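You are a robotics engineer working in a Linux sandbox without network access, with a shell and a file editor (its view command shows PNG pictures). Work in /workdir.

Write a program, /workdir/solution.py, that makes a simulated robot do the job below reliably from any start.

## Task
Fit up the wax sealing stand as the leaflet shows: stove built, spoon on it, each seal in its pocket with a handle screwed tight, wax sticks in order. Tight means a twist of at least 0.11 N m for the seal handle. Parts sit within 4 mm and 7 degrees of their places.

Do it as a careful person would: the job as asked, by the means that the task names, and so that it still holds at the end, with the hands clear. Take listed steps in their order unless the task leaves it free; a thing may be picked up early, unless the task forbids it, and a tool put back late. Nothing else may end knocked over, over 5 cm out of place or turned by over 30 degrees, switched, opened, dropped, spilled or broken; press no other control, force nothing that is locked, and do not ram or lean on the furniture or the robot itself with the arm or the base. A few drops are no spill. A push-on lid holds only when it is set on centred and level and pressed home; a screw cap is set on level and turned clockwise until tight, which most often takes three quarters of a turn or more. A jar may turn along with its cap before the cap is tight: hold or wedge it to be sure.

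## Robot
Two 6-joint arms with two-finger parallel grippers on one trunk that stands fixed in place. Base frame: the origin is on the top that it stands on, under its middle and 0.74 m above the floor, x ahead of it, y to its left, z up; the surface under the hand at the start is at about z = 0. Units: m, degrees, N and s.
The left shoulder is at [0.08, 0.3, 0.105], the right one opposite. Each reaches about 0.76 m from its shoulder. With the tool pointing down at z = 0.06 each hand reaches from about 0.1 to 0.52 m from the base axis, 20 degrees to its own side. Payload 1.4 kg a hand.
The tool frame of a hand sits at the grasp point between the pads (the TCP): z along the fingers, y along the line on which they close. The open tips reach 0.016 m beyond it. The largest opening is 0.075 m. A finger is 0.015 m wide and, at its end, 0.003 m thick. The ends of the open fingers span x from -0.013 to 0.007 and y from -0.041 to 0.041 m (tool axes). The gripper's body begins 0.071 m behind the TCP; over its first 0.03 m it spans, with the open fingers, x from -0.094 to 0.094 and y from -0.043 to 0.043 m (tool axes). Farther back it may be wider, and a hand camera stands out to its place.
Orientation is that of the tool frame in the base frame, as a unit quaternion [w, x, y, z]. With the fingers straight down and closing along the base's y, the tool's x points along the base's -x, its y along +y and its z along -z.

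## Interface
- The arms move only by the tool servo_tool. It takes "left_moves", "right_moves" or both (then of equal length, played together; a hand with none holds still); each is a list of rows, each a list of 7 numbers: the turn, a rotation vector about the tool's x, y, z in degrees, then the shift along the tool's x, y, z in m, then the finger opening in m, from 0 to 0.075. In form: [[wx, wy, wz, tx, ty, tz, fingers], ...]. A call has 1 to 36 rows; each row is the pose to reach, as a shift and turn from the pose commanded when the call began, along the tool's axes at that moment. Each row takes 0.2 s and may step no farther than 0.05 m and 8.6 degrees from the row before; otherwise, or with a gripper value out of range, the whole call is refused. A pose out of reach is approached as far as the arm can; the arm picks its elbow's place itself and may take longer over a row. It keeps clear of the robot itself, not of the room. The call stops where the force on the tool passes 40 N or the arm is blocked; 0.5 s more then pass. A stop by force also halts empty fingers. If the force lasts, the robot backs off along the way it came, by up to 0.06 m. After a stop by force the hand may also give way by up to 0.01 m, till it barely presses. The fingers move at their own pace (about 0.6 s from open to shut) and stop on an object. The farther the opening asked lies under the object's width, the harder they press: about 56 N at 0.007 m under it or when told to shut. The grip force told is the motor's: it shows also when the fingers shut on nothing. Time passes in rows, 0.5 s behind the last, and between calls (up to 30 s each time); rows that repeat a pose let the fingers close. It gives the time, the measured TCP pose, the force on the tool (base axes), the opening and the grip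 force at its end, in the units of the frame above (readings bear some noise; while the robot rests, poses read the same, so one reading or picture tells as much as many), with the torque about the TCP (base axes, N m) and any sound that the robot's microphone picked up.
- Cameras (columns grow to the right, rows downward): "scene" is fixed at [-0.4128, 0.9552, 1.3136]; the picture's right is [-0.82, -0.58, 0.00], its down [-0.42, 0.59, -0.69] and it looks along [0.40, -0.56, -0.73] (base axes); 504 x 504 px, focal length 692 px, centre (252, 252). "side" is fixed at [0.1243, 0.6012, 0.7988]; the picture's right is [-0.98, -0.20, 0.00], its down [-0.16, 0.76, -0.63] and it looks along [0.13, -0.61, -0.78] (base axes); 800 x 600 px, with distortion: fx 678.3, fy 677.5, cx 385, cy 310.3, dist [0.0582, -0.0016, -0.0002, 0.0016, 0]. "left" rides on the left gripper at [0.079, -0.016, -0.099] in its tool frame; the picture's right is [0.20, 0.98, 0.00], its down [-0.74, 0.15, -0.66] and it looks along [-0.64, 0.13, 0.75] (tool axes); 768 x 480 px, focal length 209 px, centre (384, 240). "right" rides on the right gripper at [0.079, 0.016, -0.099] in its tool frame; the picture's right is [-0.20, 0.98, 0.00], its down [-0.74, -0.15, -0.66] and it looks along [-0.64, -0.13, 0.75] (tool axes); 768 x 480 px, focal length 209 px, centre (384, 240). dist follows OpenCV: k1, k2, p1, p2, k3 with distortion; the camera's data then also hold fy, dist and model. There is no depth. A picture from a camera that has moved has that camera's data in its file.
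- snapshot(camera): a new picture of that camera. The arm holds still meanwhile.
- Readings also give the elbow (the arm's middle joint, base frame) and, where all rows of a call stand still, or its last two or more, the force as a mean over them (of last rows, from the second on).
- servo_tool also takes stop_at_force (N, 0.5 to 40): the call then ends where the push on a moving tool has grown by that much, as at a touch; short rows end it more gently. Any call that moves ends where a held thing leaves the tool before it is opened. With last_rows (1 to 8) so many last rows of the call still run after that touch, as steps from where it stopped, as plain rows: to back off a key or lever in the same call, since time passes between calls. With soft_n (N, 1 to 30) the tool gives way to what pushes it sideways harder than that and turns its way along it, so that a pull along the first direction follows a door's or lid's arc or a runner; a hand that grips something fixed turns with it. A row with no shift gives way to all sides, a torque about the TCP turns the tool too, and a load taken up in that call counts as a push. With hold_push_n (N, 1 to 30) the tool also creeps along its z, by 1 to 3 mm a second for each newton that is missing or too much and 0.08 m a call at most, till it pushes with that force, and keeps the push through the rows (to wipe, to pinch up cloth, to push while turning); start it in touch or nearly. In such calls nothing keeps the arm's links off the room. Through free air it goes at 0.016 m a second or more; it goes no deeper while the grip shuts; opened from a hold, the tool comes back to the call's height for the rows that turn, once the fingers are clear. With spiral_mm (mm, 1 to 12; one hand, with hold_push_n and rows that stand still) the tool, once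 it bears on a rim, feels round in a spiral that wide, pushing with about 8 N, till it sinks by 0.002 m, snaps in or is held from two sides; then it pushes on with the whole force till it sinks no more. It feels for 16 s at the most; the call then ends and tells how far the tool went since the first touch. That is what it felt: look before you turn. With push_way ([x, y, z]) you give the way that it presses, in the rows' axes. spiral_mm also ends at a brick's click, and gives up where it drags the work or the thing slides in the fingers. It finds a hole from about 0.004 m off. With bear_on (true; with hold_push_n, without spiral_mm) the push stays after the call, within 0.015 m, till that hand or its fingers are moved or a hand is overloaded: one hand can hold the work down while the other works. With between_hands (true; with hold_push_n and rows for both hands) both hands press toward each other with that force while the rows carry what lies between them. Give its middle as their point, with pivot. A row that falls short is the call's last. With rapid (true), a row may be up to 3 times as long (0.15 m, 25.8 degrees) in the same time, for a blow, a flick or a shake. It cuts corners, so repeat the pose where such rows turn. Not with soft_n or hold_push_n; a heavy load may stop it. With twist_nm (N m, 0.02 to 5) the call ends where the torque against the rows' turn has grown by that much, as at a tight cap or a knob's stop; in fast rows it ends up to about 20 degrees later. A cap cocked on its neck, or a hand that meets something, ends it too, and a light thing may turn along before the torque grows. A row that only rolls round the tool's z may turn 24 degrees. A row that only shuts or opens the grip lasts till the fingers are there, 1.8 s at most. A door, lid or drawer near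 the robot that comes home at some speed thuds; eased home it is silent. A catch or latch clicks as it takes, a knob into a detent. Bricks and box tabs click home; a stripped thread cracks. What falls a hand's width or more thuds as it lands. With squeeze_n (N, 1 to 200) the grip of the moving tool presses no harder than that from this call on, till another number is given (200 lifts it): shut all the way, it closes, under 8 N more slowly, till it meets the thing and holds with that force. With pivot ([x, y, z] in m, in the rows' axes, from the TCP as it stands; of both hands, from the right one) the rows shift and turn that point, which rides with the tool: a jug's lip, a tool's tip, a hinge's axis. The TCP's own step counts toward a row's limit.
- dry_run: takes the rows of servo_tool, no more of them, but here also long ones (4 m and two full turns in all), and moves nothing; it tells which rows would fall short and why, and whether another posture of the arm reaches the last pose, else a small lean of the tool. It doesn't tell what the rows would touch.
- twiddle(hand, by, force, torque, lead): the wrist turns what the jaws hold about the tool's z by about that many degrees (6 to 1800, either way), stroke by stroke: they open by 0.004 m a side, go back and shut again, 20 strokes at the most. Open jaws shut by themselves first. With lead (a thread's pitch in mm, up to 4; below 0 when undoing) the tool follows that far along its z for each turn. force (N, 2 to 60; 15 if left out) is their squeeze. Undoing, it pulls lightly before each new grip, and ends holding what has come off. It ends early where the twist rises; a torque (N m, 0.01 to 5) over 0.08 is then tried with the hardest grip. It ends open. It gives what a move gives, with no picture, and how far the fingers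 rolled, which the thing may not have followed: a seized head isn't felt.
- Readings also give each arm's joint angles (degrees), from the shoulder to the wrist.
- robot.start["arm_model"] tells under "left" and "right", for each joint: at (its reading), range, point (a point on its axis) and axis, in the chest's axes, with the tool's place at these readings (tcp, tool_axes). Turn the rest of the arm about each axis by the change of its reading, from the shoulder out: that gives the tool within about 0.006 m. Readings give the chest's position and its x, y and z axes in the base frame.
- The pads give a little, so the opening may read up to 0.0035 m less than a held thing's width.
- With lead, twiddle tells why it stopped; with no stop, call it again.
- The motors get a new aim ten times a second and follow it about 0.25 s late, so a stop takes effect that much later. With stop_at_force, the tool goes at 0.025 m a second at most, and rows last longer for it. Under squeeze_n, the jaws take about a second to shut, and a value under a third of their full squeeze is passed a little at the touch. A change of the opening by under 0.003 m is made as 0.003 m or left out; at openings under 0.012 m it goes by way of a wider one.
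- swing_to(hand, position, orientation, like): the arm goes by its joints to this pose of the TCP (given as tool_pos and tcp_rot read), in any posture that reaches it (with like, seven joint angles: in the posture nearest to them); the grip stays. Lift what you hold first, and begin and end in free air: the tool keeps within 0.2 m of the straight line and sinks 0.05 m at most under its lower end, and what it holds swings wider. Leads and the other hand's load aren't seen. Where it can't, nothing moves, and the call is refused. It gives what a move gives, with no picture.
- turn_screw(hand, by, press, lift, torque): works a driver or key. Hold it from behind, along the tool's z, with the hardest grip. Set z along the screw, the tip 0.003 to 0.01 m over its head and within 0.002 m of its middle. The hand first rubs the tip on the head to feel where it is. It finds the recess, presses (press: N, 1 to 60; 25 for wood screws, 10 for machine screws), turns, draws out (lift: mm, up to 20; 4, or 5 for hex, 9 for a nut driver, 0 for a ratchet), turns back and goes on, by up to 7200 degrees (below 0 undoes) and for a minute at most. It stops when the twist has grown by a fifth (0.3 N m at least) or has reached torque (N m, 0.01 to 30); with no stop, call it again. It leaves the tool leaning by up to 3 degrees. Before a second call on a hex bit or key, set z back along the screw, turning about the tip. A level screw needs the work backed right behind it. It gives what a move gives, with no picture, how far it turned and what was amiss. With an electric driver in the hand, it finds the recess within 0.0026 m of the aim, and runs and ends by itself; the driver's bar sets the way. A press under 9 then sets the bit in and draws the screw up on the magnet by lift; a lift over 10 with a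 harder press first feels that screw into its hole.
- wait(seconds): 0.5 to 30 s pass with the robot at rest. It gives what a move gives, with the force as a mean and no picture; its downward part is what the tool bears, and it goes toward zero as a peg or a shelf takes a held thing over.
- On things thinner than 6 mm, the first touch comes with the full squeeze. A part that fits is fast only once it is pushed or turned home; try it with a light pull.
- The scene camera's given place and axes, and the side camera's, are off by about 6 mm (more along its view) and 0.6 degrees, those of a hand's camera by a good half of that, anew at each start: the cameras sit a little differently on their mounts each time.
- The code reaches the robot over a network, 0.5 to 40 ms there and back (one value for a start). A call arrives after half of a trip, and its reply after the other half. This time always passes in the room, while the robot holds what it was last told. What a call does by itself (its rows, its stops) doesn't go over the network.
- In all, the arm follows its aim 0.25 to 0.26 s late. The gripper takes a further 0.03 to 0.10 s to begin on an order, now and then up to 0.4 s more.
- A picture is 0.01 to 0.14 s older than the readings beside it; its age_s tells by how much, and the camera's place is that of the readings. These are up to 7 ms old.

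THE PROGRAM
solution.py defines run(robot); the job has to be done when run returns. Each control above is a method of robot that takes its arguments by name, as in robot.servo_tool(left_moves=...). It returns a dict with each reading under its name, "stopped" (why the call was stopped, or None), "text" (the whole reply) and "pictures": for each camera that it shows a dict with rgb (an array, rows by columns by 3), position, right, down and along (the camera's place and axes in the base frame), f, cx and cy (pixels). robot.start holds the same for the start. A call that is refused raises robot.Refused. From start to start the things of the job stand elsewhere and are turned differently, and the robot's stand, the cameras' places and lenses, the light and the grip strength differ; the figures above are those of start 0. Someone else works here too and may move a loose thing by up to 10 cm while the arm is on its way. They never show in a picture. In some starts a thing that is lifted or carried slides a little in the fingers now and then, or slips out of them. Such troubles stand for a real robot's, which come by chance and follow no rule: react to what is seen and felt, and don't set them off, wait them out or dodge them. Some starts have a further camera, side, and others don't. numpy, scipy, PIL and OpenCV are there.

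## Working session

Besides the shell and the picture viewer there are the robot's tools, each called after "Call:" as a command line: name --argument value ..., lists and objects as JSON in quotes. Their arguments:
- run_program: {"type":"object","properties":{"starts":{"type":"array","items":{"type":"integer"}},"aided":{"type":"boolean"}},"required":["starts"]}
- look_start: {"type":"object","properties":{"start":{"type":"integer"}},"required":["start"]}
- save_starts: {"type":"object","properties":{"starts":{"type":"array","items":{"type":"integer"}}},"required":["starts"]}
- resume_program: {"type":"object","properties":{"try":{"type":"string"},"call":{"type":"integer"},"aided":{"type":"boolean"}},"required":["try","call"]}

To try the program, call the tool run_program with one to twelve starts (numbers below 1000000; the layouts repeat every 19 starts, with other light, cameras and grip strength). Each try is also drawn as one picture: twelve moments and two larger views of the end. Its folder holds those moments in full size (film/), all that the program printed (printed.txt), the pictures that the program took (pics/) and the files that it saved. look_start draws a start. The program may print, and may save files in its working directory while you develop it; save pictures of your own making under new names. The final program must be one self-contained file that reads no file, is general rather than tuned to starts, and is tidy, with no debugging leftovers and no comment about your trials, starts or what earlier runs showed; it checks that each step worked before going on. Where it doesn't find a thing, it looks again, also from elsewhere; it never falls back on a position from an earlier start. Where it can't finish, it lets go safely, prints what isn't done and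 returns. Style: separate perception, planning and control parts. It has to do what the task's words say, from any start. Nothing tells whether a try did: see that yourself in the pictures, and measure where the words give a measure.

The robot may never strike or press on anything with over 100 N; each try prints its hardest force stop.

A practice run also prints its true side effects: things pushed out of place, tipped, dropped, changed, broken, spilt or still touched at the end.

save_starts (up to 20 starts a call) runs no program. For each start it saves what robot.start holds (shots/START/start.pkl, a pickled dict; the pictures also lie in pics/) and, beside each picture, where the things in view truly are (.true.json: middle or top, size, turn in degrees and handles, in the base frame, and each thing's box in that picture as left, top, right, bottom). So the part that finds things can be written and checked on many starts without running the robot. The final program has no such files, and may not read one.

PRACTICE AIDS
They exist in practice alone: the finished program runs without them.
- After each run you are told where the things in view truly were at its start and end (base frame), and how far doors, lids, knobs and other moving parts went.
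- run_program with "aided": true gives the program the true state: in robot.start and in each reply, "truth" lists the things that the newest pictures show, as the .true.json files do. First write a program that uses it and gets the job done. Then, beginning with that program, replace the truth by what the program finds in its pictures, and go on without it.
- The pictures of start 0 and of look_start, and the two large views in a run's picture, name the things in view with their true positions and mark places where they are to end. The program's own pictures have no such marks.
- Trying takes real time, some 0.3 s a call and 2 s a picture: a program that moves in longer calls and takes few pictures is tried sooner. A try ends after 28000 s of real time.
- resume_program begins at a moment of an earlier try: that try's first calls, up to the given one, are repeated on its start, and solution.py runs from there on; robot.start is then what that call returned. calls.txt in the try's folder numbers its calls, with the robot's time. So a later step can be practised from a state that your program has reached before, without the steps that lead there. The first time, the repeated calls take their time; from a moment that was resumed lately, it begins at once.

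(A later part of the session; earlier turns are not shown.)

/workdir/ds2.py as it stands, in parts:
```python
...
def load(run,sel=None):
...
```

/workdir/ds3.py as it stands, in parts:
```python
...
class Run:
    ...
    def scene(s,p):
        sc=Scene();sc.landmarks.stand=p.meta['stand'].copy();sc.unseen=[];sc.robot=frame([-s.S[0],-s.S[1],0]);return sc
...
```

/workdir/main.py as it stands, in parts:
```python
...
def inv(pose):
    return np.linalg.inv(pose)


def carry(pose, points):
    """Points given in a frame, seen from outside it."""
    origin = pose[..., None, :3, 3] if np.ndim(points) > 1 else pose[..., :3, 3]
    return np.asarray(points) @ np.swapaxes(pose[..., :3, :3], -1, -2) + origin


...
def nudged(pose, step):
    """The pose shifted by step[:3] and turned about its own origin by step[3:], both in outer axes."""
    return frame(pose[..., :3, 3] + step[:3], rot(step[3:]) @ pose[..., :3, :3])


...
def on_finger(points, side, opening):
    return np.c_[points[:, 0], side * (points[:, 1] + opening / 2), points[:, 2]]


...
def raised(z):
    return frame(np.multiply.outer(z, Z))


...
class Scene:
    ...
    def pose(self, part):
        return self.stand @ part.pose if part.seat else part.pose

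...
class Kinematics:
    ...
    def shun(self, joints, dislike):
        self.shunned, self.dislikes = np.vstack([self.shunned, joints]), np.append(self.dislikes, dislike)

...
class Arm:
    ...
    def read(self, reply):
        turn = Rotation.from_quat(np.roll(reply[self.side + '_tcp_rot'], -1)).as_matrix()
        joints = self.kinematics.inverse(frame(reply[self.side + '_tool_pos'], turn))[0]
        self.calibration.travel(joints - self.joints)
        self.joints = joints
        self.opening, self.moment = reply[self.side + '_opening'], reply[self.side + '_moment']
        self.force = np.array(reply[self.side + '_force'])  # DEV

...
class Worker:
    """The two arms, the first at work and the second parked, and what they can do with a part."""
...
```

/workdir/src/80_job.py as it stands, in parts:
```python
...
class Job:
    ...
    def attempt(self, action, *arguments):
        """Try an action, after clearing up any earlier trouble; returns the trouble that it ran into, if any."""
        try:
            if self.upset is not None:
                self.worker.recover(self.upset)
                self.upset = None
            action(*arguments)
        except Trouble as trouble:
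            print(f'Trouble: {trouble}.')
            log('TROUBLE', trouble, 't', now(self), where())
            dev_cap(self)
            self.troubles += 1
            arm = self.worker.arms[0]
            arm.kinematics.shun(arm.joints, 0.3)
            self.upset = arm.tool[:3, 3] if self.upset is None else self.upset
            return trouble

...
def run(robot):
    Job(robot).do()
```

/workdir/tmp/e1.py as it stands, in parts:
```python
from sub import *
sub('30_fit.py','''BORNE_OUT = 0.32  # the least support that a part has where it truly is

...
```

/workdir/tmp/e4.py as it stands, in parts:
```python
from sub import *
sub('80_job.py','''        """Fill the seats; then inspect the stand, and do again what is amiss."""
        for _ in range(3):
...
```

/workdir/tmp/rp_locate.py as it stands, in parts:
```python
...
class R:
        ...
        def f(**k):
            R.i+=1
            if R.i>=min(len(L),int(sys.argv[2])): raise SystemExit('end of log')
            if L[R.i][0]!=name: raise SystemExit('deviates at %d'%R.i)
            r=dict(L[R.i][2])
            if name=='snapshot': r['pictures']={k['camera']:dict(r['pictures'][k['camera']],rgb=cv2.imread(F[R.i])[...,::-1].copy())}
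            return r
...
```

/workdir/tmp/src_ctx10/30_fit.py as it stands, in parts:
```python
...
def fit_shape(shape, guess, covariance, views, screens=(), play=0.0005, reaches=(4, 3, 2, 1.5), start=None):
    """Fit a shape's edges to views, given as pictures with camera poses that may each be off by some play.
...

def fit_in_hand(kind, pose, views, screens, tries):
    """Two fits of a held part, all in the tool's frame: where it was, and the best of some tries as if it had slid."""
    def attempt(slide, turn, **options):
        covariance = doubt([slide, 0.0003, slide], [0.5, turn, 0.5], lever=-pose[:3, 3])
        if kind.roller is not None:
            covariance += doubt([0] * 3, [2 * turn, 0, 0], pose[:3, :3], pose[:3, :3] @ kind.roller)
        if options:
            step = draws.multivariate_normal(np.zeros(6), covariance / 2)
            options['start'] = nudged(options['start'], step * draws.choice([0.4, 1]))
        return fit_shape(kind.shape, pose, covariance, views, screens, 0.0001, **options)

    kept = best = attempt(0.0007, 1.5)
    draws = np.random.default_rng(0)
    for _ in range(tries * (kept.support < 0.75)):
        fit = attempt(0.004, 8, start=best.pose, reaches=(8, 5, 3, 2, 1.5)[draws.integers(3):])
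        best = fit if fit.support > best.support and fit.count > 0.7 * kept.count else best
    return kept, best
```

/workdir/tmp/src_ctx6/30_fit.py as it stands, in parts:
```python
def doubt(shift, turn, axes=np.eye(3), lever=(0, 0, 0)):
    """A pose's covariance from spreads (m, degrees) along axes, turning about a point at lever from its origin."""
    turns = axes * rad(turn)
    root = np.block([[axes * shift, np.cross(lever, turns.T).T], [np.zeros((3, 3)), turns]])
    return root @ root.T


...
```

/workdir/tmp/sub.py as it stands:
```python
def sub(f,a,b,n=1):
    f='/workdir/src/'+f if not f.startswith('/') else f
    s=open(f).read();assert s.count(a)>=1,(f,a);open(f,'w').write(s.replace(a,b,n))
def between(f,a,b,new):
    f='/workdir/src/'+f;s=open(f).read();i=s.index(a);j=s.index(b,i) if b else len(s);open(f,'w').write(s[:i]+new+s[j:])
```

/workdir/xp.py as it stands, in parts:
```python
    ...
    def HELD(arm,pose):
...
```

```bash
cd /workdir; cat > tmp/d10.py <<'E'
from ds3 import *
np.set_printoptions(precision=1,suppress=True,linewidth=220)
rows=[]
for d in sorted(glob.glob('/workdir/runs/0[12]*')):
    n=d.split('/')[-1]
    if n<'018' or '1014' in n: continue
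    try: R=Run(n)
    except Exception: continue
    for m in R.M:
        T=m['tool'];name,k,r=R.L[m['call']-1]
        if name!='servo_tool' or m['load'] or not m['located']: continue
        F=np.vstack([carry(T,on_finger(FINGER,s,m['opening'])) for s in (-1,1)])
        if F[:,2].min()<.0165:
            s=m['side'];rows.append((deg(np.arcsin(T[2,0])),deg(np.arcsin(T[2,1])),(F[:,2].min()-.009)*1e3,(carry(T,HAND)[:,2].min()-.009)*1e3,r[s+'_force'][2],*(np.array(r[s+'_moment'])@T[:3,:3])[:2],n,m['call'],m['opening']))
for r in sorted(rows):
    if r[0]>14 or r[4]>4: print('pitch %4.0f lean %3.0f tip %4.1f hand %4.0f Fz %5.1f M %5.2f %5.2f %s %d %.3f'%r)
E
./py tmp/d10.py
```

```text
pitch  -31 lean  10 tip -7.9 hand   30 Fz   9.7 M  0.40  0.00 018_start1 246 0.067
pitch  -31 lean  10 tip -8.0 hand   30 Fz   4.5 M  0.13  0.04 018_start1 243 0.067
pitch  -30 lean  10 tip -8.0 hand   31 Fz   4.5 M  0.13  0.02 018_start1 240 0.067
pitch  -30 lean  10 tip -8.1 hand   30 Fz   6.1 M  0.19  0.08 022_start39 164 0.067
pitch  -30 lean  -0 tip  1.8 hand   42 Fz   8.0 M  0.29  0.06 022_start36 188 0.067
pitch  -30 lean   0 tip  1.2 hand   41 Fz   4.2 M  0.07  0.02 018_start2 171 0.067
pitch  -30 lean  -0 tip  2.0 hand   42 Fz   6.8 M -0.06  0.04 023_start38 204 0.067
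pitch  -30 lean  -0 tip  2.0 hand   42 Fz   7.6 M -0.12  0.06 023_start38 206 0.067
pitch  -30 lean  10 tip -7.9 hand   31 Fz   4.2 M  0.17  0.06 023_start39 153 0.067
pitch  -30 lean  10 tip -8.0 hand   31 Fz   6.8 M  0.24  0.03 023_start39 156 0.067
pitch  -30 lean  10 tip -8.0 hand   31 Fz   7.5 M  0.26  0.03 023_start39 159 0.067
pitch  -30 lean  -0 tip  2.1 hand   42 Fz   5.6 M -0.04  0.05 023_start38 202 0.067
pitch  -30 lean  10 tip -8.1 hand   31 Fz   4.8 M  0.14  0.08 022_start39 159 0.067
pitch  -30 lean  -0 tip  1.8 hand   42 Fz   7.0 M  0.26  0.06 022_start36 186 0.067
pitch  -30 lean  -0 tip  1.8 hand   42 Fz   4.1 M  0.10  0.07 022_start36 184 0.067
pitch  -30 lean  -0 tip  1.5 hand   42 Fz   6.2 M -0.24  0.04 023_start40 190 0.067
pitch  -30 lean  -0 tip  1.5 hand   42 Fz   4.8 M -0.12  0.06 023_start40 192 0.067
pitch  -27 lean   1 tip  1.6 hand   49 Fz   4.7 M -0.10  0.07 023_start38 614 0.024
pitch  -27 lean   2 tip  1.5 hand   49 Fz   5.2 M -0.10  0.05 023_start38 611 0.024
pitch  -20 lean  -0 tip  2.0 hand   65 Fz   5.7 M -0.11  0.02 022_start32 144 0.067
pitch  -20 lean  -0 tip  2.0 hand   65 Fz   4.6 M  0.16  0.02 023_start1013 174 0.067
pitch  -20 lean  -0 tip  2.6 hand   66 Fz   8.2 M  0.24  0.05 022_start38 158 0.067
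pitch  -20 lean  -0 tip  2.5 hand   66 Fz   6.6 M  0.21  0.06 022_start38 156 0.067
pitch  -20 lean  -0 tip  2.5 hand   66 Fz   7.1 M  0.20  0.05 022_start38 154 0.067
pitch  -16 lean  -9 tip -7.3 hand   64 Fz   5.1 M -0.10  0.04 019_start47 170 0.067
pitch  -15 lean  15 tip  1.9 hand   67 Fz   6.8 M  0.08  0.06 023_start1013 504 0.022
pitch  -15 lean  15 tip  1.9 hand   67 Fz   6.7 M  0.09  0.08 023_start1013 502 0.022
pitch  -15 lean  15 tip  1.9 hand   67 Fz   5.6 M  0.05  0.02 023_start1013 500 0.022
pitch  -15 lean  15 tip  1.9 hand   68 Fz   6.9 M  0.06  0.04 023_start39 507 0.022
pitch  -15 lean  15 tip  1.9 hand   68 Fz   6.0 M  0.15  0.03 023_start39 509 0.022
pitch  -15 lean  15 tip  2.0 hand   68 Fz   4.9 M  0.03  0.04 023_start39 505 0.022
pitch  -12 lean  10 tip  1.9 hand   75 Fz   4.8 M  0.02  0.02 019_start47 608 0.024
pitch  -11 lean  15 tip -6.7 hand   64 Fz   7.0 M  0.14  0.08 023_start38 470 0.037
pitch  -11 lean  15 tip -6.6 hand   64 Fz   5.5 M  0.13  0.04 023_start38 468 0.037
pitch   -7 lean  -7 tip  0.4 hand   78 Fz   6.0 M  0.06  0.03 018_start2 1276 0.024
pitch   -7 lean  -7 tip  0.3 hand   77 Fz   5.1 M  0.04  0.02 018_start2 1279 0.024
pitch   -7 lean  -7 tip  0.1 hand   77 Fz   6.8 M  0.04  0.02 018_start2 1282 0.024
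pitch   -6 lean -20 tip -6.9 hand   57 Fz   4.4 M -0.05  0.08 020_start71 569 0.024
pitch   -5 lean   2 tip  1.7 hand   83 Fz   9.7 M  0.14 -0.01 018_start3 514 0.022
pitch   -3 lean  11 tip  3.0 hand   77 Fz   5.5 M  0.05  0.01 018_start2 1199 0.024
pitch   -3 lean  20 tip  2.7 hand   68 Fz   5.5 M  0.04 -0.04 020_start50 492 0.022
pitch   -3 lean  20 tip  2.7 hand   68 Fz   6.8 M  0.06 -0.05 020_start50 494 0.022
pitch   -3 lean  20 tip  2.7 hand   68 Fz   7.6 M  0.05 -0.02 020_start50 496 0.022
pitch   -3 lean  10 tip  3.3 hand   79 Fz  11.2 M  0.11 -0.04 021_start88 583 0.024
pitch   -3 lean  10 tip  3.3 hand   79 Fz   9.0 M  0.10 -0.04 021_start88 580 0.024
pitch   -3 lean  10 tip  3.3 hand   79 Fz   6.4 M  0.03 -0.01 021_start88 577 0.024
pitch   -0 lean  -2 tip  2.4 hand   84 Fz   5.4 M -0.05  0.04 018_start3 535 0.020
pitch   -0 lean  -2 tip  2.3 hand   84 Fz   5.7 M -0.04  0.02 018_start3 537 0.020
pitch    0 lean  -2 tip  2.4 hand   84 Fz   5.5 M -0.05  0.01 018_start3 539 0.020
pitch    3 lean  15 tip  2.2 hand   70 Fz   5.0 M  0.10 -0.05 018_start3 898 0.038
pitch    4 lean -15 tip  2.2 hand   69 Fz   5.7 M -0.12 -0.05 021_start34 438 0.038
pitch    4 lean -15 tip  2.3 hand   69 Fz   5.6 M -0.12 -0.04 021_start34 440 0.037
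pitch    4 lean -15 tip  2.3 hand   69 Fz   4.9 M -0.10 -0.02 021_start34 436 0.037
pitch    4 lean -15 tip  2.6 hand   69 Fz   4.6 M -0.10 -0.08 020_start71 448 0.037
pitch    4 lean -15 tip  2.5 hand   69 Fz   8.3 M -0.15 -0.07 020_start71 450 0.037
pitch    4 lean -15 tip  2.5 hand   69 Fz   9.0 M -0.17 -0.12 020_start71 452 0.037
pitch    4 lean -15 tip  2.1 hand   68 Fz   6.7 M -0.14 -0.04 019_start52 505 0.038
pitch    4 lean -15 tip  2.1 hand   68 Fz   4.9 M -0.14 -0.03 019_start52 503 0.038
pitch    4 lean -15 tip  2.4 hand   68 Fz   7.6 M -0.15 -0.05 023_start1011 621 0.038
pitch    4 lean -15 tip  2.4 hand   68 Fz   9.7 M -0.24 -0.03 023_start1011 625 0.038
pitch    4 lean -15 tip  2.3 hand   68 Fz   8.5 M -0.15 -0.03 023_start1011 623 0.038
pitch    6 lean  10 tip -6.0 hand   65 Fz   6.8 M  0.28 -0.04 018_start2 1592 0.074
pitch   13 lean  -0 tip  3.7 hand   65 Fz   4.1 M -0.00 -0.04 022_start36 545 0.024
pitch   13 lean  15 tip  3.2 hand   53 Fz   5.1 M  0.10 -0.01 018_start1 478 0.038
pitch   13 lean  15 tip  3.2 hand   54 Fz   5.2 M  0.11 -0.05 018_start1 493 0.038
pitch   13 lean  15 tip  3.1 hand   53 Fz   5.8 M  0.14 -0.08 018_start1 497 0.038
pitch   13 lean  15 tip  3.1 hand   54 Fz   4.4 M  0.12 -0.06 018_start1 495 0.038
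pitch   13 lean -15 tip  3.1 hand   53 Fz   5.9 M -0.15 -0.02 021_start34 347 0.037
pitch   14 lean -15 tip  3.1 hand   52 Fz   6.9 M -0.16 -0.03 021_start34 351 0.037
pitch   14 lean -15 tip  3.2 hand   52 Fz   6.9 M -0.19 -0.05 021_start34 349 0.037
pitch   14 lean  15 tip  3.4 hand   52 Fz   4.8 M  0.09 -0.06 023_start1011 731 0.038
pitch   14 lean  15 tip  3.4 hand   52 Fz   4.8 M  0.11 -0.05 023_start1011 733 0.038
pitch   14 lean -15 tip  2.6 hand   52 Fz   7.2 M -0.16 -0.10 021_start88 362 0.038
pitch   14 lean -15 tip  2.6 hand   52 Fz   4.3 M -0.14 -0.02 021_start88 360 0.038
pitch   14 lean -15 tip  2.6 hand   52 Fz   7.9 M -0.18 -0.05 021_start88 364 0.038
pitch   14 lean  15 tip  3.6 hand   52 Fz   4.2 M  0.13 -0.06 019_start48 472 0.037
pitch   14 lean -15 tip  2.6 hand   51 Fz   4.4 M -0.14 -0.02 020_start50 381 0.038
pitch   14 lean -15 tip  2.5 hand   51 Fz   6.3 M -0.13 -0.07 020_start50 383 0.038
pitch   14 lean -15 tip  2.5 hand   51 Fz   7.5 M -0.18 -0.06 020_start50 385 0.038
pitch   14 lean  -0 tip  6.2 hand   66 Fz  -1.5 M -0.02  0.01 019_start52 379 0.038
pitch   14 lean  15 tip  3.7 hand   52 Fz   6.3 M  0.15 -0.03 019_start48 474 0.037
pitch   14 lean  -0 tip  4.7 hand   64 Fz   0.9 M  0.01  0.04 023_start43 261 0.038
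pitch   14 lean   0 tip  5.7 hand   65 Fz   0.3 M -0.04 -0.01 020_start71 361 0.038
pitch   14 lean   0 tip  5.8 hand   65 Fz   1.5 M  0.01 -0.02 023_start40 397 0.038
pitch   14 lean  -0 tip  4.6 hand   64 Fz   0.6 M -0.02 -0.03 022_start43 270 0.038
pitch   14 lean   0 tip  4.4 hand   63 Fz   0.3 M -0.01 -0.00 019_start47 498 0.038
pitch   14 lean   0 tip  5.0 hand   64 Fz   1.5 M -0.03  0.02 022_start35 250 0.038
pitch   14 lean  -0 tip  5.9 hand   65 Fz  -0.3 M -0.03  0.01 023_start1012 309 0.038
pitch   14 lean  -0 tip  5.2 hand   64 Fz   1.5 M -0.03  0.00 023_start1013 416 0.038
pitch   14 lean  -0 tip  3.4 hand   62 Fz   0.8 M -0.01  0.02 023_start1012 307 0.038
pitch   15 lean   0 tip  5.7 hand   64 Fz   0.2 M -0.00  0.05 023_start40 500 0.037
pitch   15 lean  -0 tip  2.9 hand   61 Fz  -0.1 M -0.00 -0.03 018_start4 1188 0.023
pitch   15 lean   0 tip  2.9 hand   61 Fz   1.7 M  0.02 -0.01 019_start52 375 0.038
pitch   15 lean  -0 tip  5.5 hand   64 Fz   1.9 M  0.06 -0.04 023_start40 399 0.038
pitch   15 lean  -0 tip  4.1 hand   62 Fz   0.7 M  0.02 -0.03 022_start32 415 0.038
pitch   15 lean  -0 tip  4.9 hand   63 Fz  -0.4 M -0.00 -0.01 022_start35 438 0.038
pitch   15 lean   0 tip  4.1 hand   62 Fz  -0.1 M -0.03 -0.03 019_start52 377 0.038
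pitch   17 lean  16 tip -3.8 hand   37 Fz   0.2 M -0.01  0.02 020_start49 508 0.023
pitch   17 lean  16 tip  7.4 hand   48 Fz   0.5 M -0.03  0.03 020_start49 506 0.023
pitch   18 lean   0 tip  3.1 hand   54 Fz   3.2 M -0.08 -0.01 020_start75 559 0.024
pitch   20 lean  -0 tip  3.8 hand   53 Fz   5.5 M  0.05 -0.06 022_start41 687 0.023
pitch   20 lean  -0 tip  3.9 hand   53 Fz   5.5 M  0.07 -0.05 022_start41 685 0.023
pitch   20 lean  -0 tip  3.8 hand   52 Fz   7.1 M  0.04 -0.08 022_start41 689 0.023
pitch   20 lean  -0 tip  2.8 hand   51 Fz   0.6 M  0.00 -0.00 018_start4 853 0.023
pitch   20 lean   0 tip  6.3 hand   54 Fz   0.0 M -0.00  0.02 018_start1 350 0.038
pitch   20 lean  -0 tip  3.5 hand   51 Fz   1.4 M -0.04 -0.04 018_start4 851 0.023
pitch   21 lean   0 tip  6.3 hand   53 Fz  -0.3 M -0.00  0.04 018_start1 590 0.038
pitch   21 lean   0 tip  4.9 hand   52 Fz   4.9 M -0.01 -0.03 018_start4 1101 0.023
pitch   21 lean   0 tip  4.8 hand   52 Fz   8.3 M -0.12 -0.07 018_start4 1103 0.023
pitch   21 lean   0 tip  4.8 hand   52 Fz   7.9 M -0.10 -0.10 018_start4 1105 0.023
pitch   21 lean   0 tip  2.9 hand   50 Fz   3.0 M  0.01 -0.03 018_start4 849 0.023
pitch   22 lean   0 tip  5.0 hand   50 Fz  -0.2 M -0.00  0.01 018_start1 588 0.038
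pitch   22 lean  21 tip  3.1 hand   28 Fz   4.5 M  0.00 -0.07 020_start75 574 0.024
pitch   22 lean  23 tip  3.4 hand   27 Fz   2.4 M  0.00 -0.04 020_start49 527 0.024
pitch   22 lean  -0 tip  2.7 hand   47 Fz   0.1 M  0.02  0.03 018_start4 456 0.038
pitch   23 lean -15 tip  3.3 hand   35 Fz   3.0 M -0.06 -0.04 018_start4 272 0.038
pitch   23 lean -15 tip  3.2 hand   35 Fz   3.3 M -0.11 -0.05 018_start4 274 0.038
pitch   23 lean -15 tip  3.4 hand   35 Fz   5.9 M -0.08 -0.03 018_start4 276 0.038
pitch   23 lean  -0 tip  3.9 hand   46 Fz   1.1 M  0.02  0.02 023_start40 617 0.025
pitch   23 lean   0 tip  3.6 hand   46 Fz   1.5 M  0.06 -0.02 023_start1011 830 0.024
pitch   23 lean   0 tip  4.4 hand   46 Fz   0.2 M -0.02  0.01 018_start4 454 0.037
pitch   24 lean  -0 tip  5.3 hand   46 Fz   0.5 M  0.02  0.02 018_start2 404 0.038
pitch   24 lean  -0 tip  5.2 hand   46 Fz   0.3 M -0.01  0.01 018_start2 305 0.038
pitch   24 lean   0 tip  4.0 hand   44 Fz   1.0 M  0.03  0.00 022_start43 389 0.038
pitch   24 lean  -0 tip  4.9 hand   45 Fz   1.1 M -0.05 -0.00 019_start48 382 0.038
pitch   24 lean   0 tip  3.7 hand   44 Fz   1.4 M -0.01 -0.05 022_start39 302 0.038
pitch   24 lean  -0 tip  3.8 hand   44 Fz   0.9 M -0.02 -0.04 023_start39 540 0.038
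pitch   24 lean   0 tip  4.5 hand   44 Fz   0.9 M  0.04  0.03 023_start43 499 0.038
pitch   24 lean   0 tip  4.3 hand   44 Fz   0.0 M -0.02 -0.03 020_start75 372 0.038
pitch   24 lean   0 tip  4.7 hand   45 Fz   0.9 M  0.03  0.00 023_start43 381 0.038
pitch   24 lean   0 tip  3.9 hand   44 Fz   0.6 M -0.03 -0.06 023_start39 413 0.037
pitch   24 lean  -0 tip  4.7 hand   44 Fz   0.9 M  0.05  0.02 023_start40 290 0.038
pitch   24 lean  -0 tip  4.5 hand   44 Fz   0.9 M -0.04  0.02 023_start39 295 0.038
pitch   24 lean   0 tip  3.9 hand   44 Fz   0.2 M -0.04 -0.05 019_start47 272 0.038
pitch   24 lean   0 tip  4.3 hand   44 Fz   0.8 M  0.03  0.00 022_start43 507 0.038
pitch   24 lean  -0 tip  4.0 hand   44 Fz   2.7 M -0.02 -0.00 019_start48 255 0.038
pitch   24 lean  -0 tip  4.0 hand   44 Fz   0.7 M  0.03  0.01 022_start38 468 0.038
pitch   24 lean   0 tip  5.0 hand   45 Fz   1.1 M  0.01  0.02 021_start26 295 0.038
pitch   24 lean  -0 tip  3.4 hand   43 Fz   1.4 M  0.01  0.02 023_start1013 536 0.038
pitch   24 lean   0 tip  3.5 hand   43 Fz   4.4 M  0.03 -0.03 022_start36 292 0.038
pitch   24 lean  -0 tip  3.7 hand   43 Fz   0.5 M  0.03 -0.00 023_start38 503 0.038
pitch   24 lean   0 tip  4.8 hand   44 Fz   1.2 M  0.04 -0.01 023_start1012 584 0.038
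pitch   25 lean   0 tip  3.4 hand   43 Fz   3.2 M  0.08 -0.02 023_start1013 313 0.038
pitch   25 lean  -0 tip  4.3 hand   44 Fz   0.5 M  0.03  0.00 023_start1012 430 0.039
pitch   25 lean  -0 tip  4.4 hand   44 Fz  -0.2 M  0.04 -0.02 020_start49 251 0.038
pitch   25 lean  -0 tip  3.4 hand   43 Fz   0.3 M -0.05 -0.03 023_start39 316 0.037
pitch   25 lean  -0 tip  4.6 hand   44 Fz   0.3 M -0.02  0.01 021_start88 490 0.038
pitch   25 lean  -0 tip  3.7 hand   43 Fz   1.7 M  0.02 -0.01 019_start56 365 0.038
pitch   25 lean   0 tip  4.9 hand   44 Fz   0.5 M  0.02 -0.03 023_start1011 508 0.038
pitch   27 lean   1 tip  3.8 hand   38 Fz   6.0 M  0.12 -0.10 022_start32 255 0.038
pitch   27 lean   1 tip  4.0 hand   38 Fz   2.3 M  0.04  0.01 022_start32 257 0.038
pitch   27 lean   1 tip  3.9 hand   38 Fz   3.3 M  0.09 -0.03 022_start32 253 0.038
pitch   29 lean -13 tip  7.1 hand   27 Fz   0.3 M  0.03  0.02 018_start2 944 0.038
pitch   30 lean  -0 tip  4.3 hand   32 Fz   5.7 M  0.09 -0.04 023_start1011 249 0.020
pitch   31 lean   0 tip  4.4 hand   32 Fz   6.7 M  0.06 -0.05 023_start1011 251 0.020
pitch   31 lean   0 tip  4.3 hand   31 Fz   8.3 M  0.11 -0.06 023_start1011 253 0.020
pitch   31 lean   0 tip  4.7 hand   32 Fz   4.7 M -0.01 -0.05 018_start3 563 0.020
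pitch   31 lean   0 tip  4.8 hand   32 Fz   8.5 M  0.08 -0.03 018_start3 566 0.020
pitch   31 lean  -0 tip  4.7 hand   31 Fz   9.7 M -0.00 -0.07 018_start3 569 0.020
pitch   34 lean  -4 tip  6.6 hand   23 Fz   0.5 M  0.01  0.01 018_start4 1064 0.024
pitch   34 lean  -0 tip  4.0 hand   24 Fz   1.7 M  0.03 -0.05 023_start40 307 0.038
pitch   34 lean  -0 tip  4.1 hand   24 Fz   1.3 M  0.02 -0.02 019_start56 278 0.038
pitch   34 lean  -0 tip  3.7 hand   23 Fz   1.5 M -0.01 -0.03 019_start52 588 0.038
pitch   35 lean  -0 tip  4.0 hand   23 Fz   0.7 M  0.03 -0.05 020_start71 278 0.038
pitch   35 lean  -0 tip  5.3 hand   24 Fz   0.9 M -0.02 -0.04 020_start75 272 0.038
pitch   35 lean  -0 tip  4.2 hand   23 Fz   2.5 M  0.04 -0.05 020_start75 274 0.038
pitch   35 lean  -0 tip  3.9 hand   22 Fz   1.9 M -0.08 -0.01 019_start52 287 0.038
pitch   35 lean   0 tip  3.8 hand   22 Fz   1.9 M  0.04 -0.04 023_start1013 338 0.038
pitch   40 lean  -0 tip  6.3 hand   15 Fz   6.7 M  0.00 -0.87 023_start1011 188 0.020
pitch   40 lean  -0 tip  6.5 hand   15 Fz   8.7 M  0.23 -1.01 023_start1011 190 0.020
pitch   40 lean  -0 tip  6.7 hand   15 Fz  13.0 M  0.46 -1.38 023_start1011 192 0.020
pitch   40 lean   0 tip  6.9 hand   15 Fz  13.5 M  0.42 -1.41 023_start1011 207 0.020
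pitch   40 lean  -0 tip  7.2 hand   15 Fz  12.0 M  0.29 -1.35 023_start1011 236 0.020
pitch   40 lean  -0 tip  7.3 hand   15 Fz  13.2 M  0.38 -1.34 023_start1011 238 0.020
pitch   40 lean  -0 tip  7.0 hand   15 Fz   9.2 M -0.14 -0.98 023_start1011 234 0.020
pitch   40 lean   0 tip  7.0 hand   15 Fz  11.9 M  0.51 -1.27 023_start1011 223 0.020
pitch   40 lean   0 tip  7.1 hand   15 Fz   9.1 M  0.40 -0.93 023_start1011 203 0.020
pitch   40 lean   0 tip  6.8 hand   15 Fz  10.3 M  0.37 -1.00 023_start1011 205 0.020
pitch   40 lean   0 tip  7.0 hand   15 Fz   8.6 M  0.38 -0.83 023_start1011 219 0.020
pitch   40 lean   0 tip  6.9 hand   15 Fz  11.2 M  0.49 -1.11 023_start1011 221 0.020
pitch   40 lean  -0 tip  4.2 hand   11 Fz   1.3 M -0.01 -0.04 023_start1011 365 0.035
```

```bash
cd /workdir; cat > tmp/e.py <<'E'
from sub import *
between('30_fit.py',"def fit_in_hand",None,'''def fit_in_hand(kind, pose, views, screens, tries):
    """Two fits of a held part, all in the tool's frame: where it was, and the best of some tries as if it had slid."""
    def play(slide, turn):
        covariance = doubt([slide, 0.0003, slide], [0.5, turn, 0.5], lever=-pose[:3, 3])
        if kind.roller is not None:
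            covariance += doubt([0] * 3, [2 * turn, 0, 0], pose[:3, :3], pose[:3, :3] @ kind.roller)
        return covariance

    kept = best = fit_shape(kind.shape, pose, play(0.0007, 1.5), views, screens, 0.0001)
    loose, draws = play(0.004, 8), np.random.default_rng(0)
    for k in range(tries * (kept.support < 0.75)):
        step = draws.multivariate_normal(np.zeros(6), loose / 2) * draws.choice([0.4, 1])
        start, reaches = nudged(best.pose, step), (8, 5, 3, 2, 1.5)[draws.integers(3):]
        if kind.rack and k % 2 == 0:  # only its ends tell whether a rod has slid along itself
            start, reaches = best.pose @ raised((kept.pose - best.pose)[:3, 3] @ pose[:3, 2] + SLIDES[k // 2 % 10]), (3, 2, 1.5)
        fit = fit_shape(kind.shape, pose, loose, views, screens, 0.0001, reaches, start)
        best = fit if fit.support > best.support and fit.count > 0.7 * kept.count else best
    return kept, best


''')
sub('30_fit.py',"def fit_in_hand","SLIDES = np.outer([0.004, 0.008, 0.012, 0.016, 0.02], [1, -1]).ravel()\n\n\ndef fit_in_hand")
sub('80_job.py',"shun(arm.joints, 0.3)","shun(arm.joints, 0.6)")
E
cd tmp && ../py e.py && cd .. && ./build.sh
python3 - <<'E'
s=open('/workdir/tmp/rp_locate.py').read()
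i=s.index('D=[]')
s=s[:i]+'''
src=open('/workdir/src/30_fit.py').read();ns=dict(vars(main));exec(src[src.index('SLIDES'):],ns)
_f=main.Worker.fit_load
def fit_load(s,arm,views,tries):
    a,b=_f(s,arm,views,tries);k=arm.load.part.kind
    if k.rack and tries:
        screens = [(shape, main.inv(arm.tool) @ pose) for shape, pose in s.scene.screens(arm.held)]
        _,c=ns['fit_in_hand'](k,arm.load.known,views,screens,tries)
        ax=lambda f:(f.pose-a.pose)[:3,3]@a.pose[:3,2]*1e3
        print(n,R.i,k.name,len(views),'kept %.2f old %.2f (%.1f) new %.2f (%.1f)'%(a.support,b.support,ax(b),c.support,ax(c)),main.HELD(arm,a.pose),main.HELD(arm,c.pose),'<<<'*int(c.support>a.support+(.06 if len(views)==1 else .025))+'(old)'*int(b.support>a.support+(.06 if len(views)==1 else .025)),flush=True)
    return a,b
main.Worker.fit_load=fit_load
sol.run(R())
'''
open('/workdir/tmp/rp_hand.py','w').write(s)
E
(for n in 023_start1013 023_start40 023_start38; do ./py tmp/rp_hand.py $n 9999; done > tmp/rp1.txt 2>&1 &) ; (for n in 023_start1011 023_start39 023_start1012; do ./py tmp/rp_hand.py $n 9999; done > tmp/rp2.txt 2>&1 &); sleep 420; grep -hv Trouble tmp/rp1.txt tmp/rp2.txt
```

```text
023_start1013 74 stove leg 1 kept 0.61 old 0.63 (0.4) new 0.63 (0.2) T(0 0 1 t1/1) T(0 0 1 t1/1) 
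023_start1013 98 stove leg 1 kept 0.65 old 0.69 (0.4) new 0.69 (0.4) T(0 0 -0 t1/1) T(0 0 0 t0/1) 
023_start1013 100 stove leg 1 kept 0.72 old 0.76 (0.2) new 0.77 (0.2) T(1 -1 0 t11/11) T(0 -1 1 t11/11) 
023_start1013 120 stove leg 1 kept 0.80 old 0.80 (0.0) new 0.80 (0.0) T(0 0 1 t1/1) T(0 0 1 t1/1) 
023_start1013 122 stove leg 1 kept 0.58 old 0.67 (1.2) new 0.67 (1.2) T(0 -0 0 t10/10) T(-1 0 1 t10/10) <<<(old)
023_start1013 146 stove leg 1 kept 0.74 old 0.76 (0.4) new 0.76 (0.4) T(-1 0 -0 t89/89) T(-1 0 0 t90/89) 
023_start1013 149 stove leg 1 kept 0.59 old 0.65 (0.5) new 0.65 (0.5) T(0 0 1 t10/10) T(-0 1 1 t10/10) <<<(old)
023_start1013 655 red wax stick 1 kept 0.56 old 0.58 (0.2) new 0.59 (0.2) T(-0 0 -1 t1/1) T(0 0 -0 t1/1) 
023_start1013 657 red wax stick 1 kept 0.60 old 0.61 (0.8) new 0.61 (0.8) T(0 -0 -1 t8/8) T(-0 -0 0 t8/8) 
023_start1013 668 red wax stick 1 kept 0.59 old 0.63 (-0.0) new 0.60 (-0.0) T(1 -1 -0 t8/9) T(-0 -1 -0 t8/9) 
023_start1013 673 red wax stick 2 kept 0.53 old 0.58 (1.0) new 0.59 (1.0) T(1 -1 -0 t8/9) T(0 -0 1 t8/9) <<<(old)
023_start1013 697 green wax stick 1 kept 0.66 old 0.68 (0.6) new 0.69 (0.6) T(-1 -0 -0 t0/1) T(-1 -1 0 t0/1) 
023_start1013 717 green wax stick 1 kept 0.44 old 0.47 (0.0) new 0.47 (0.0) T(-0 -1 -16 t1/1) T(-0 -1 -16 t1/1) 
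023_start1013 719 green wax stick 1 kept 0.43 old 0.49 (1.7) new 0.49 (1.7) T(-1 -2 -16 t8/9) T(-1 -2 -14 t7/9) 
023_start1013 754 green wax stick 1 kept 0.64 old 0.65 (0.2) new 0.66 (0.2) T(-0 -0 -0 t1/0) T(-0 -0 -0 t1/0) 
023_start1013 756 green wax stick 1 kept 0.65 old 0.65 (0.0) new 0.65 (0.0) T(-0 0 -0 t8/9) T(-0 0 -0 t8/9) 
023_start1013 776 blue wax stick 1 kept 0.60 old 0.63 (-0.4) new 0.62 (-0.3) T(-0 0 0 t0/1) T(-0 0 0 t1/1) 
023_start1013 778 blue wax stick 1 kept 0.54 old 0.56 (0.1) new 0.59 (0.1) T(0 -0 -0 t8/8) T(0 0 -0 t8/8) 
The stand is fitted up.
023_start40 103 stove leg 1 kept 0.33 old 0.57 (2.1) new 0.57 (2.1) T(0 -0 0 t1/1) T(-0 0 2 t2/1) <<<(old)
023_start40 105 stove leg 1 kept 0.63 old 0.80 (2.0) new 0.81 (2.0) T(0 0 -0 t10/10) T(-1 1 1 t10/10) <<<(old)
023_start40 108 stove leg 2 kept 0.66 old 0.71 (1.6) new 0.71 (1.6) T(-0 0 1 t10/10) T(-0 0 2 t10/10) <<<(old)
023_start40 130 stove leg 1 kept 0.47 old 0.67 (2.4) new 0.67 (2.4) T(0 -1 0 t2/1) T(-1 -0 3 t1/1) <<<(old)
023_start40 132 stove leg 1 kept 0.42 old 0.53 (1.8) new 0.53 (1.8) T(-1 0 -0 t11/11) T(-1 1 2 t11/11) <<<(old)
023_start40 137 stove leg 2 kept 0.55 old 0.56 (0.7) new 0.57 (0.7) T(0 0 1 t11/11) T(0 0 2 t11/11) 
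023_start40 163 stove leg 1 kept 0.70 old 0.77 (1.8) new 0.76 (1.8) T(0 -0 1 t2/1) T(-1 -0 3 t2/1) <<<(old)
023_start40 165 stove leg 1 kept 0.68 old 0.84 (1.8) new 0.84 (1.8) T(0 -0 0 t10/11) T(-1 0 2 t11/11) <<<(old)
023_start40 168 stove leg 2 kept 0.59 old 0.70 (1.5) new 0.70 (1.5) T(0 -0 1 t10/11) T(-0 0 3 t11/11) <<<(old)
023_start40 648 red wax stick 1 kept 0.46 old 0.51 (0.4) new 0.51 (0.4) T(-3 -1 12 t1/4) T(-2 -1 12 t0/4) 
023_start40 650 red wax stick 1 kept 0.46 old 0.54 (-3.3) new 0.54 (-3.3) T(-4 1 11 t9/13) T(-4 0 8 t9/13) <<<(old)
023_start40 656 red wax stick 2 kept 0.37 old 0.61 (0.8) new 0.61 (1.0) T(-2 1 13 t9/13) T(-2 1 14 t12/13) <<<(old)
023_start40 664 red wax stick 1 kept 0.52 old 0.56 (-1.9) new 0.55 (-1.9) T(0 1 13 t8/7) T(-3 0 11 t11/7) 
023_start40 671 red wax stick 2 kept 0.44 old 0.63 (-3.4) new 0.63 (-3.4) T(5 -0 13 t8/8) T(1 -1 10 t8/8) <<<(old)
023_start40 679 red wax stick 1 kept 0.49 old 0.61 (-2.3) new 0.61 (-2.3) T(-2 -1 9 t7/5) T(-4 -1 6 t5/5) <<<(old)
023_start40 687 red wax stick 2 kept 0.37 old 0.63 (0.3) new 0.63 (0.3) T(-2 -4 9 t8/6) T(0 -4 9 t6/6) <<<(old)
023_start40 695 red wax stick 1 kept 0.35 old 0.62 (-1.5) new 0.62 (-1.5) T(3 -1 9 t8/7) T(-3 -1 6 t6/7) <<<(old)
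023_start40 703 red wax stick 2 kept 0.58 old 0.64 (-1.2) new 0.63 (1.2) T(0 -2 8 t7/6) T(0 -2 10 t6/6) <<<(old)
023_start40 711 red wax stick 1 kept 0.23 old 0.58 (0.3) new 0.58 (0.5) T(3 -0 7 t7/4) T(-3 -0 7 t6/4) <<<(old)
023_start40 716 red wax stick 2 kept 0.22 old 0.60 (-1.6) new 0.60 (0.2) T(3 -0 7 t6/4) T(0 0 7 t5/4) <<<(old)
023_start40 729 red wax stick 1 kept 0.28 old 0.62 (-0.2) new 0.62 (-0.2) T(8 -5 3 t2/14) T(-1 0 2 t14/14) <<<(old)
023_start40 757 red wax stick 1 kept 0.46 old 0.59 (-0.2) new 0.59 (-0.3) T(2 -1 -0 t65/64) T(1 -1 1 t65/64) <<<(old)
023_start40 759 red wax stick 1 kept 0.51 old 0.59 (0.4) new 0.59 (0.4) T(1 0 1 t8/8) T(-1 0 1 t9/8) <<<(old)
023_start40 765 red wax stick 2 kept 0.54 old 0.62 (-0.1) new 0.63 (-0.1) T(1 -1 2 t8/8) T(0 -1 2 t7/8) <<<(old)
023_start40 789 green wax stick 1 kept 0.63 old 0.64 (0.6) new 0.64 (0.6) T(0 -0 0 t1/1) T(-0 -0 1 t1/1) 
023_start40 791 green wax stick 1 kept 0.62 old 0.66 (0.9) new 0.66 (0.9) T(1 -1 -0 t8/9) T(-0 -0 1 t8/9) 
023_start40 802 green wax stick 1 kept 0.65 old 0.67 (1.0) new 0.68 (1.0) T(1 -0 -1 t8/8) T(-0 -0 0 t8/8) 
023_start40 807 green wax stick 2 kept 0.77 old 0.77 (0.0) new 0.77 (0.0) T(-0 -0 -1 t8/8) T(-0 -0 -1 t8/8) 
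023_start40 831 blue wax stick 1 kept 0.56 old 0.67 (1.7) new 0.67 (1.7) T(-1 -1 -1 t1/0) T(-2 -1 1 t1/0) <<<(old)
023_start40 833 blue wax stick 1 kept 0.57 old 0.65 (1.9) new 0.64 (2.0) T(-1 0 -0 t8/8) T(-1 0 1 t7/8) <<<(old)
023_start40 838 blue wax stick 2 kept 0.67 old 0.68 (0.2) new 0.69 (0.3) T(-1 0 1 t7/7) T(-1 0 1 t7/7) 
The stand is fitted up.
023_start38 109 stove leg 1 kept 0.22 old 0.55 (3.0) new 0.56 (3.0) T(-0 -0 0 t1/1) T(-1 0 3 t2/1) <<<(old)
023_start38 111 stove leg 1 kept 0.46 old 0.67 (2.3) new 0.67 (2.3) T(-1 -1 1 t10/11) T(-2 0 3 t10/11) <<<(old)
023_start38 114 stove leg 2 kept 0.65 old 0.67 (0.4) new 0.69 (1.0) T(-1 -1 1 t10/11) T(-1 -0 2 t10/11) <<<
023_start38 134 stove leg 1 kept 0.58 old 0.74 (2.5) new 0.75 (2.5) T(-0 -0 0 t2/1) T(-2 -0 3 t2/1) <<<(old)
023_start38 136 stove leg 1 kept 0.31 old 0.62 (2.3) new 0.62 (2.3) T(-1 -0 1 t11/11) T(-2 1 3 t10/11) <<<(old)
023_start38 141 stove leg 2 kept 0.42 old 0.49 (0.1) new 0.48 (0.3) T(0 -0 2 t11/11) T(-0 0 2 t12/11) <<<(old)
023_start38 163 stove leg 1 kept 0.39 old 0.58 (2.5) new 0.58 (2.5) T(-1 -1 0 t2/1) T(-2 -1 3 t2/1) <<<(old)
023_start38 165 stove leg 1 kept 0.33 old 0.66 (2.9) new 0.66 (2.9) T(-1 -1 -1 t10/11) T(-2 1 2 t10/11) <<<(old)
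023_start38 170 stove leg 2 kept 0.47 old 0.58 (1.6) new 0.57 (1.6) T(-1 -0 0 t10/11) T(-1 0 2 t11/11) <<<(old)
023_start38 651 red wax stick 1 kept 0.52 old 0.57 (1.0) new 0.57 (1.0) T(-1 -1 -0 t1/1) T(-1 -1 0 t0/1) 
023_start38 653 red wax stick 1 kept 0.60 old 0.67 (1.2) new 0.67 (1.2) T(-0 0 0 t8/8) T(-2 0 2 t7/8) <<<(old)
023_start38 660 red wax stick 2 kept 0.69 old 0.70 (1.6) new 0.70 (1.6) T(0 -1 1 t8/8) T(0 -1 3 t8/8) 
023_start38 680 green wax stick 1 kept 0.50 old 0.61 (3.2) new 0.62 (3.2) T(-1 -1 0 t2/1) T(-2 -1 3 t1/1) <<<(old)
023_start38 682 green wax stick 1 kept 0.56 old 0.63 (3.2) new 0.65 (3.2) T(-0 -1 -1 t8/8) T(-1 -0 2 t8/8) <<<(old)
023_start38 690 green wax stick 2 kept 0.58 old 0.60 (0.2) new 0.59 (0.2) T(-0 -1 1 t8/8) T(-0 -1 2 t8/8) 
023_start38 712 blue wax stick 1 kept 0.56 old 0.58 (0.9) new 0.58 (0.9) T(0 -1 -1 t0/1) T(-0 -1 0 t1/1) 
023_start38 714 blue wax stick 1 kept 0.56 old 0.66 (2.1) new 0.66 (2.1) T(1 0 -0 t8/8) T(-1 0 2 t8/8) <<<(old)
023_start38 719 blue wax stick 2 kept 0.55 old 0.60 (0.2) new 0.61 (1.9) T(-0 0 1 t7/8) T(-1 0 2 t8/8) <<<(old)
The stand is fitted up.
023_start1011 79 stove leg 1 kept 0.74 old 0.86 (1.8) new 0.86 (1.9) T(0 -0 -0 t1/1) T(-1 -0 2 t2/1) <<<(old)
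023_start1011 103 stove leg 1 kept 0.63 old 0.72 (1.4) new 0.72 (1.4) T(0 -1 0 t1/1) T(-0 -1 1 t1/1) <<<(old)
023_start1011 105 stove leg 1 kept 0.72 old 0.81 (1.4) new 0.81 (1.4) T(-0 0 0 t10/10) T(-1 1 2 t10/10) <<<(old)
023_start1011 133 stove leg 1 kept 0.66 old 0.71 (1.5) new 0.71 (1.5) T(-0 -1 1 t1/1) T(-1 -1 2 t2/1) 
023_start1011 135 stove leg 1 kept 0.51 old 0.65 (1.8) new 0.65 (1.8) T(0 -0 -0 t10/11) T(-1 0 1 t10/11) <<<(old)
023_start1011 140 stove leg 2 kept 0.56 old 0.57 (0.2) new 0.57 (0.2) T(0 -0 1 t11/11) T(-0 -0 1 t11/11) 
023_start1011 164 stove leg 1 kept 0.23 old 0.30 (1.0) new 0.32 (-8.1) T(-3 5 -3 t120/59) T(-1 0 3 t120/59) <<<(old)
023_start1011 167 stove leg 1 kept 0.28 old 0.38 (-1.0) new 0.34 (0.7) T(-5 7 1 t91/88) T(-5 7 2 t90/88) <<<(old)
023_start1011 256 stove leg 1 kept 0.67 old 0.70 (0.3) new 0.70 (0.3) T(-0 -1 1 t90/90) T(-0 -1 2 t92/90) 
023_start1011 258 stove leg 1 kept 0.31 old 0.55 (0.6) new 0.55 (0.6) T(1 -0 1 t10/10) T(-1 -0 2 t12/10) <<<(old)
023_start1011 261 stove leg 2 kept 0.36 old 0.52 (0.3) new 0.52 (0.3) T(1 -0 1 t11/10) T(-0 -0 1 t10/10) <<<(old)
023_start1011 863 red wax stick 1 kept 0.60 old 0.61 (0.5) new 0.61 (0.5) T(0 0 1 t1/1) T(-0 0 1 t0/1) 
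023_start1011 865 red wax stick 1 kept 0.65 old 0.66 (0.5) new 0.66 (0.5) T(0 0 -0 t8/8) T(-0 0 0 t8/8) 
023_start1011 887 green wax stick 1 kept 0.65 old 0.68 (0.7) new 0.68 (0.7) T(-0 0 1 t1/1) T(-1 -0 1 t1/1) 
023_start1011 889 green wax stick 1 kept 0.67 old 0.68 (0.6) new 0.68 (0.6) T(1 0 -1 t8/9) T(0 0 -0 t8/9) 
023_start1011 917 blue wax stick 1 kept 0.64 old 0.66 (0.1) new 0.65 (0.1) T(0 -0 0 t0/1) T(0 -0 1 t1/1) 
023_start1011 919 blue wax stick 1 kept 0.60 old 0.62 (0.5) new 0.61 (0.5) T(0 -0 -1 t8/8) T(-0 -0 -1 t8/8) 
023_start1011 928 blue wax stick 1 kept 0.63 old 0.63 (0.6) new 0.66 (0.6) T(1 -0 -0 t9/8) T(0 -0 0 t9/8) 
023_start1011 933 blue wax stick 2 kept 0.57 old 0.65 (1.3) new 0.64 (1.3) T(-0 -0 -0 t8/8) T(-0 -0 1 t8/8) <<<(old)
The stand is fitted up.
023_start39 82 stove leg 1 kept 0.76 old 0.76 (0.0) new 0.76 (0.0) T(1 -0 0 t2/1) T(1 -0 0 t2/1) 
023_start39 84 stove leg 1 kept 0.73 old 0.79 (1.4) new 0.79 (1.4) T(-0 -0 0 t10/10) T(-1 -0 2 t10/10) <<<(old)
023_start39 104 stove leg 1 kept 0.59 old 0.70 (1.3) new 0.70 (1.3) T(-0 -1 -1 t2/1) T(-1 -1 1 t2/1) <<<(old)
023_start39 106 stove leg 1 kept 0.40 old 0.48 (1.5) new 0.48 (1.5) T(-0 -1 0 t10/10) T(-1 -0 2 t10/10) <<<(old)
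023_start39 126 stove leg 1 kept 0.59 old 0.70 (1.7) new 0.70 (1.7) T(-1 -1 0 t1/1) T(-1 -1 2 t2/1) <<<(old)
023_start39 128 stove leg 1 kept 0.62 old 0.77 (2.2) new 0.77 (2.2) T(-1 0 -0 t10/9) T(-1 0 2 t9/9) <<<(old)
023_start39 133 stove leg 2 kept 0.62 old 0.69 (1.5) new 0.69 (1.5) T(-0 0 0 t9/9) T(-0 0 2 t9/9) <<<(old)
023_start39 672 red wax stick 1 kept 0.54 old 0.57 (-1.9) new 0.57 (-1.9) T(-1 -1 -0 t1/1) T(-4 -1 -2 t5/1) 
023_start39 674 red wax stick 1 kept 0.61 old 0.65 (1.0) new 0.64 (1.0) T(-0 -1 -0 t8/8) T(-1 -0 1 t9/8) 
023_start39 702 green wax stick 1 kept 0.60 old 0.62 (1.5) new 0.61 (1.5) T(-1 -0 -1 t1/1) T(-1 -1 1 t1/1) 
023_start39 704 green wax stick 1 kept 0.67 old 0.67 (0.0) new 0.67 (0.0) T(1 0 -0 t8/8) T(1 0 -0 t8/8) 
023_start39 724 blue wax stick 1 kept 0.62 old 0.64 (0.9) new 0.64 (0.8) T(0 -1 -0 t0/1) T(-0 -1 1 t0/1) 
023_start39 726 blue wax stick 1 kept 0.58 old 0.59 (0.1) new 0.59 (0.2) T(0 -0 -0 t8/8) T(-0 -0 -0 t8/8) 
The stand is fitted up.
023_start1012 118 stove leg 1 kept 0.63 old 0.73 (1.1) new 0.72 (1.2) T(-1 -0 0 t1/1) T(-1 -0 1 t2/1) <<<(old)
023_start1012 120 stove leg 1 kept 0.77 old 0.77 (0.0) new 0.77 (0.0) T(-0 -0 0 t11/11) T(-0 -0 0 t11/11) 
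023_start1012 144 stove leg 1 kept 0.82 old 0.82 (0.0) new 0.82 (0.0) T(-0 -0 1 t2/2) T(-0 -0 1 t2/2) 
023_start1012 146 stove leg 1 kept 0.58 old 0.68 (1.2) new 0.68 (1.2) T(1 -1 -0 t11/10) T(-0 0 1 t10/10) <<<(old)
023_start1012 170 stove leg 1 kept 0.66 old 0.80 (1.6) new 0.80 (1.6) T(-1 -1 1 t1/1) T(-1 -1 2 t1/1) <<<(old)
023_start1012 172 stove leg 1 kept 0.59 old 0.70 (1.1) new 0.71 (1.0) T(-1 0 -0 t11/11) T(-1 0 1 t11/11) <<<(old)
023_start1012 724 red wax stick 1 kept 0.56 old 0.56 (0.0) new 0.59 (0.9) T(-0 -1 0 t1/1) T(-1 -1 1 t1/1) 
023_start1012 746 red wax stick 1 kept 0.67 old 0.67 (1.0) new 0.67 (1.0) T(1 -1 0 t1/1) T(0 -1 1 t1/1) 
023_start1012 748 red wax stick 1 kept 0.65 old 0.68 (0.9) new 0.67 (1.0) T(-0 -0 -0 t9/9) T(-1 -0 1 t9/9) 
023_start1012 770 green wax stick 1 kept 0.62 old 0.68 (1.5) new 0.68 (1.6) T(-0 -1 -0 t2/1) T(-0 -1 1 t1/1) 
023_start1012 772 green wax stick 1 kept 0.63 old 0.64 (1.0) new 0.64 (1.0) T(-1 -1 -1 t8/8) T(-1 -0 0 t8/8) 
023_start1012 792 blue wax stick 1 kept 0.59 old 0.67 (0.5) new 0.68 (0.5) T(-0 -1 0 t1/1) T(-0 -1 1 t1/1) <<<(old)
023_start1012 794 blue wax stick 1 kept 0.56 old 0.60 (1.1) new 0.60 (1.1) T(-0 0 -0 t9/8) T(-1 0 1 t9/8) 
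The stand is fitted up.
```

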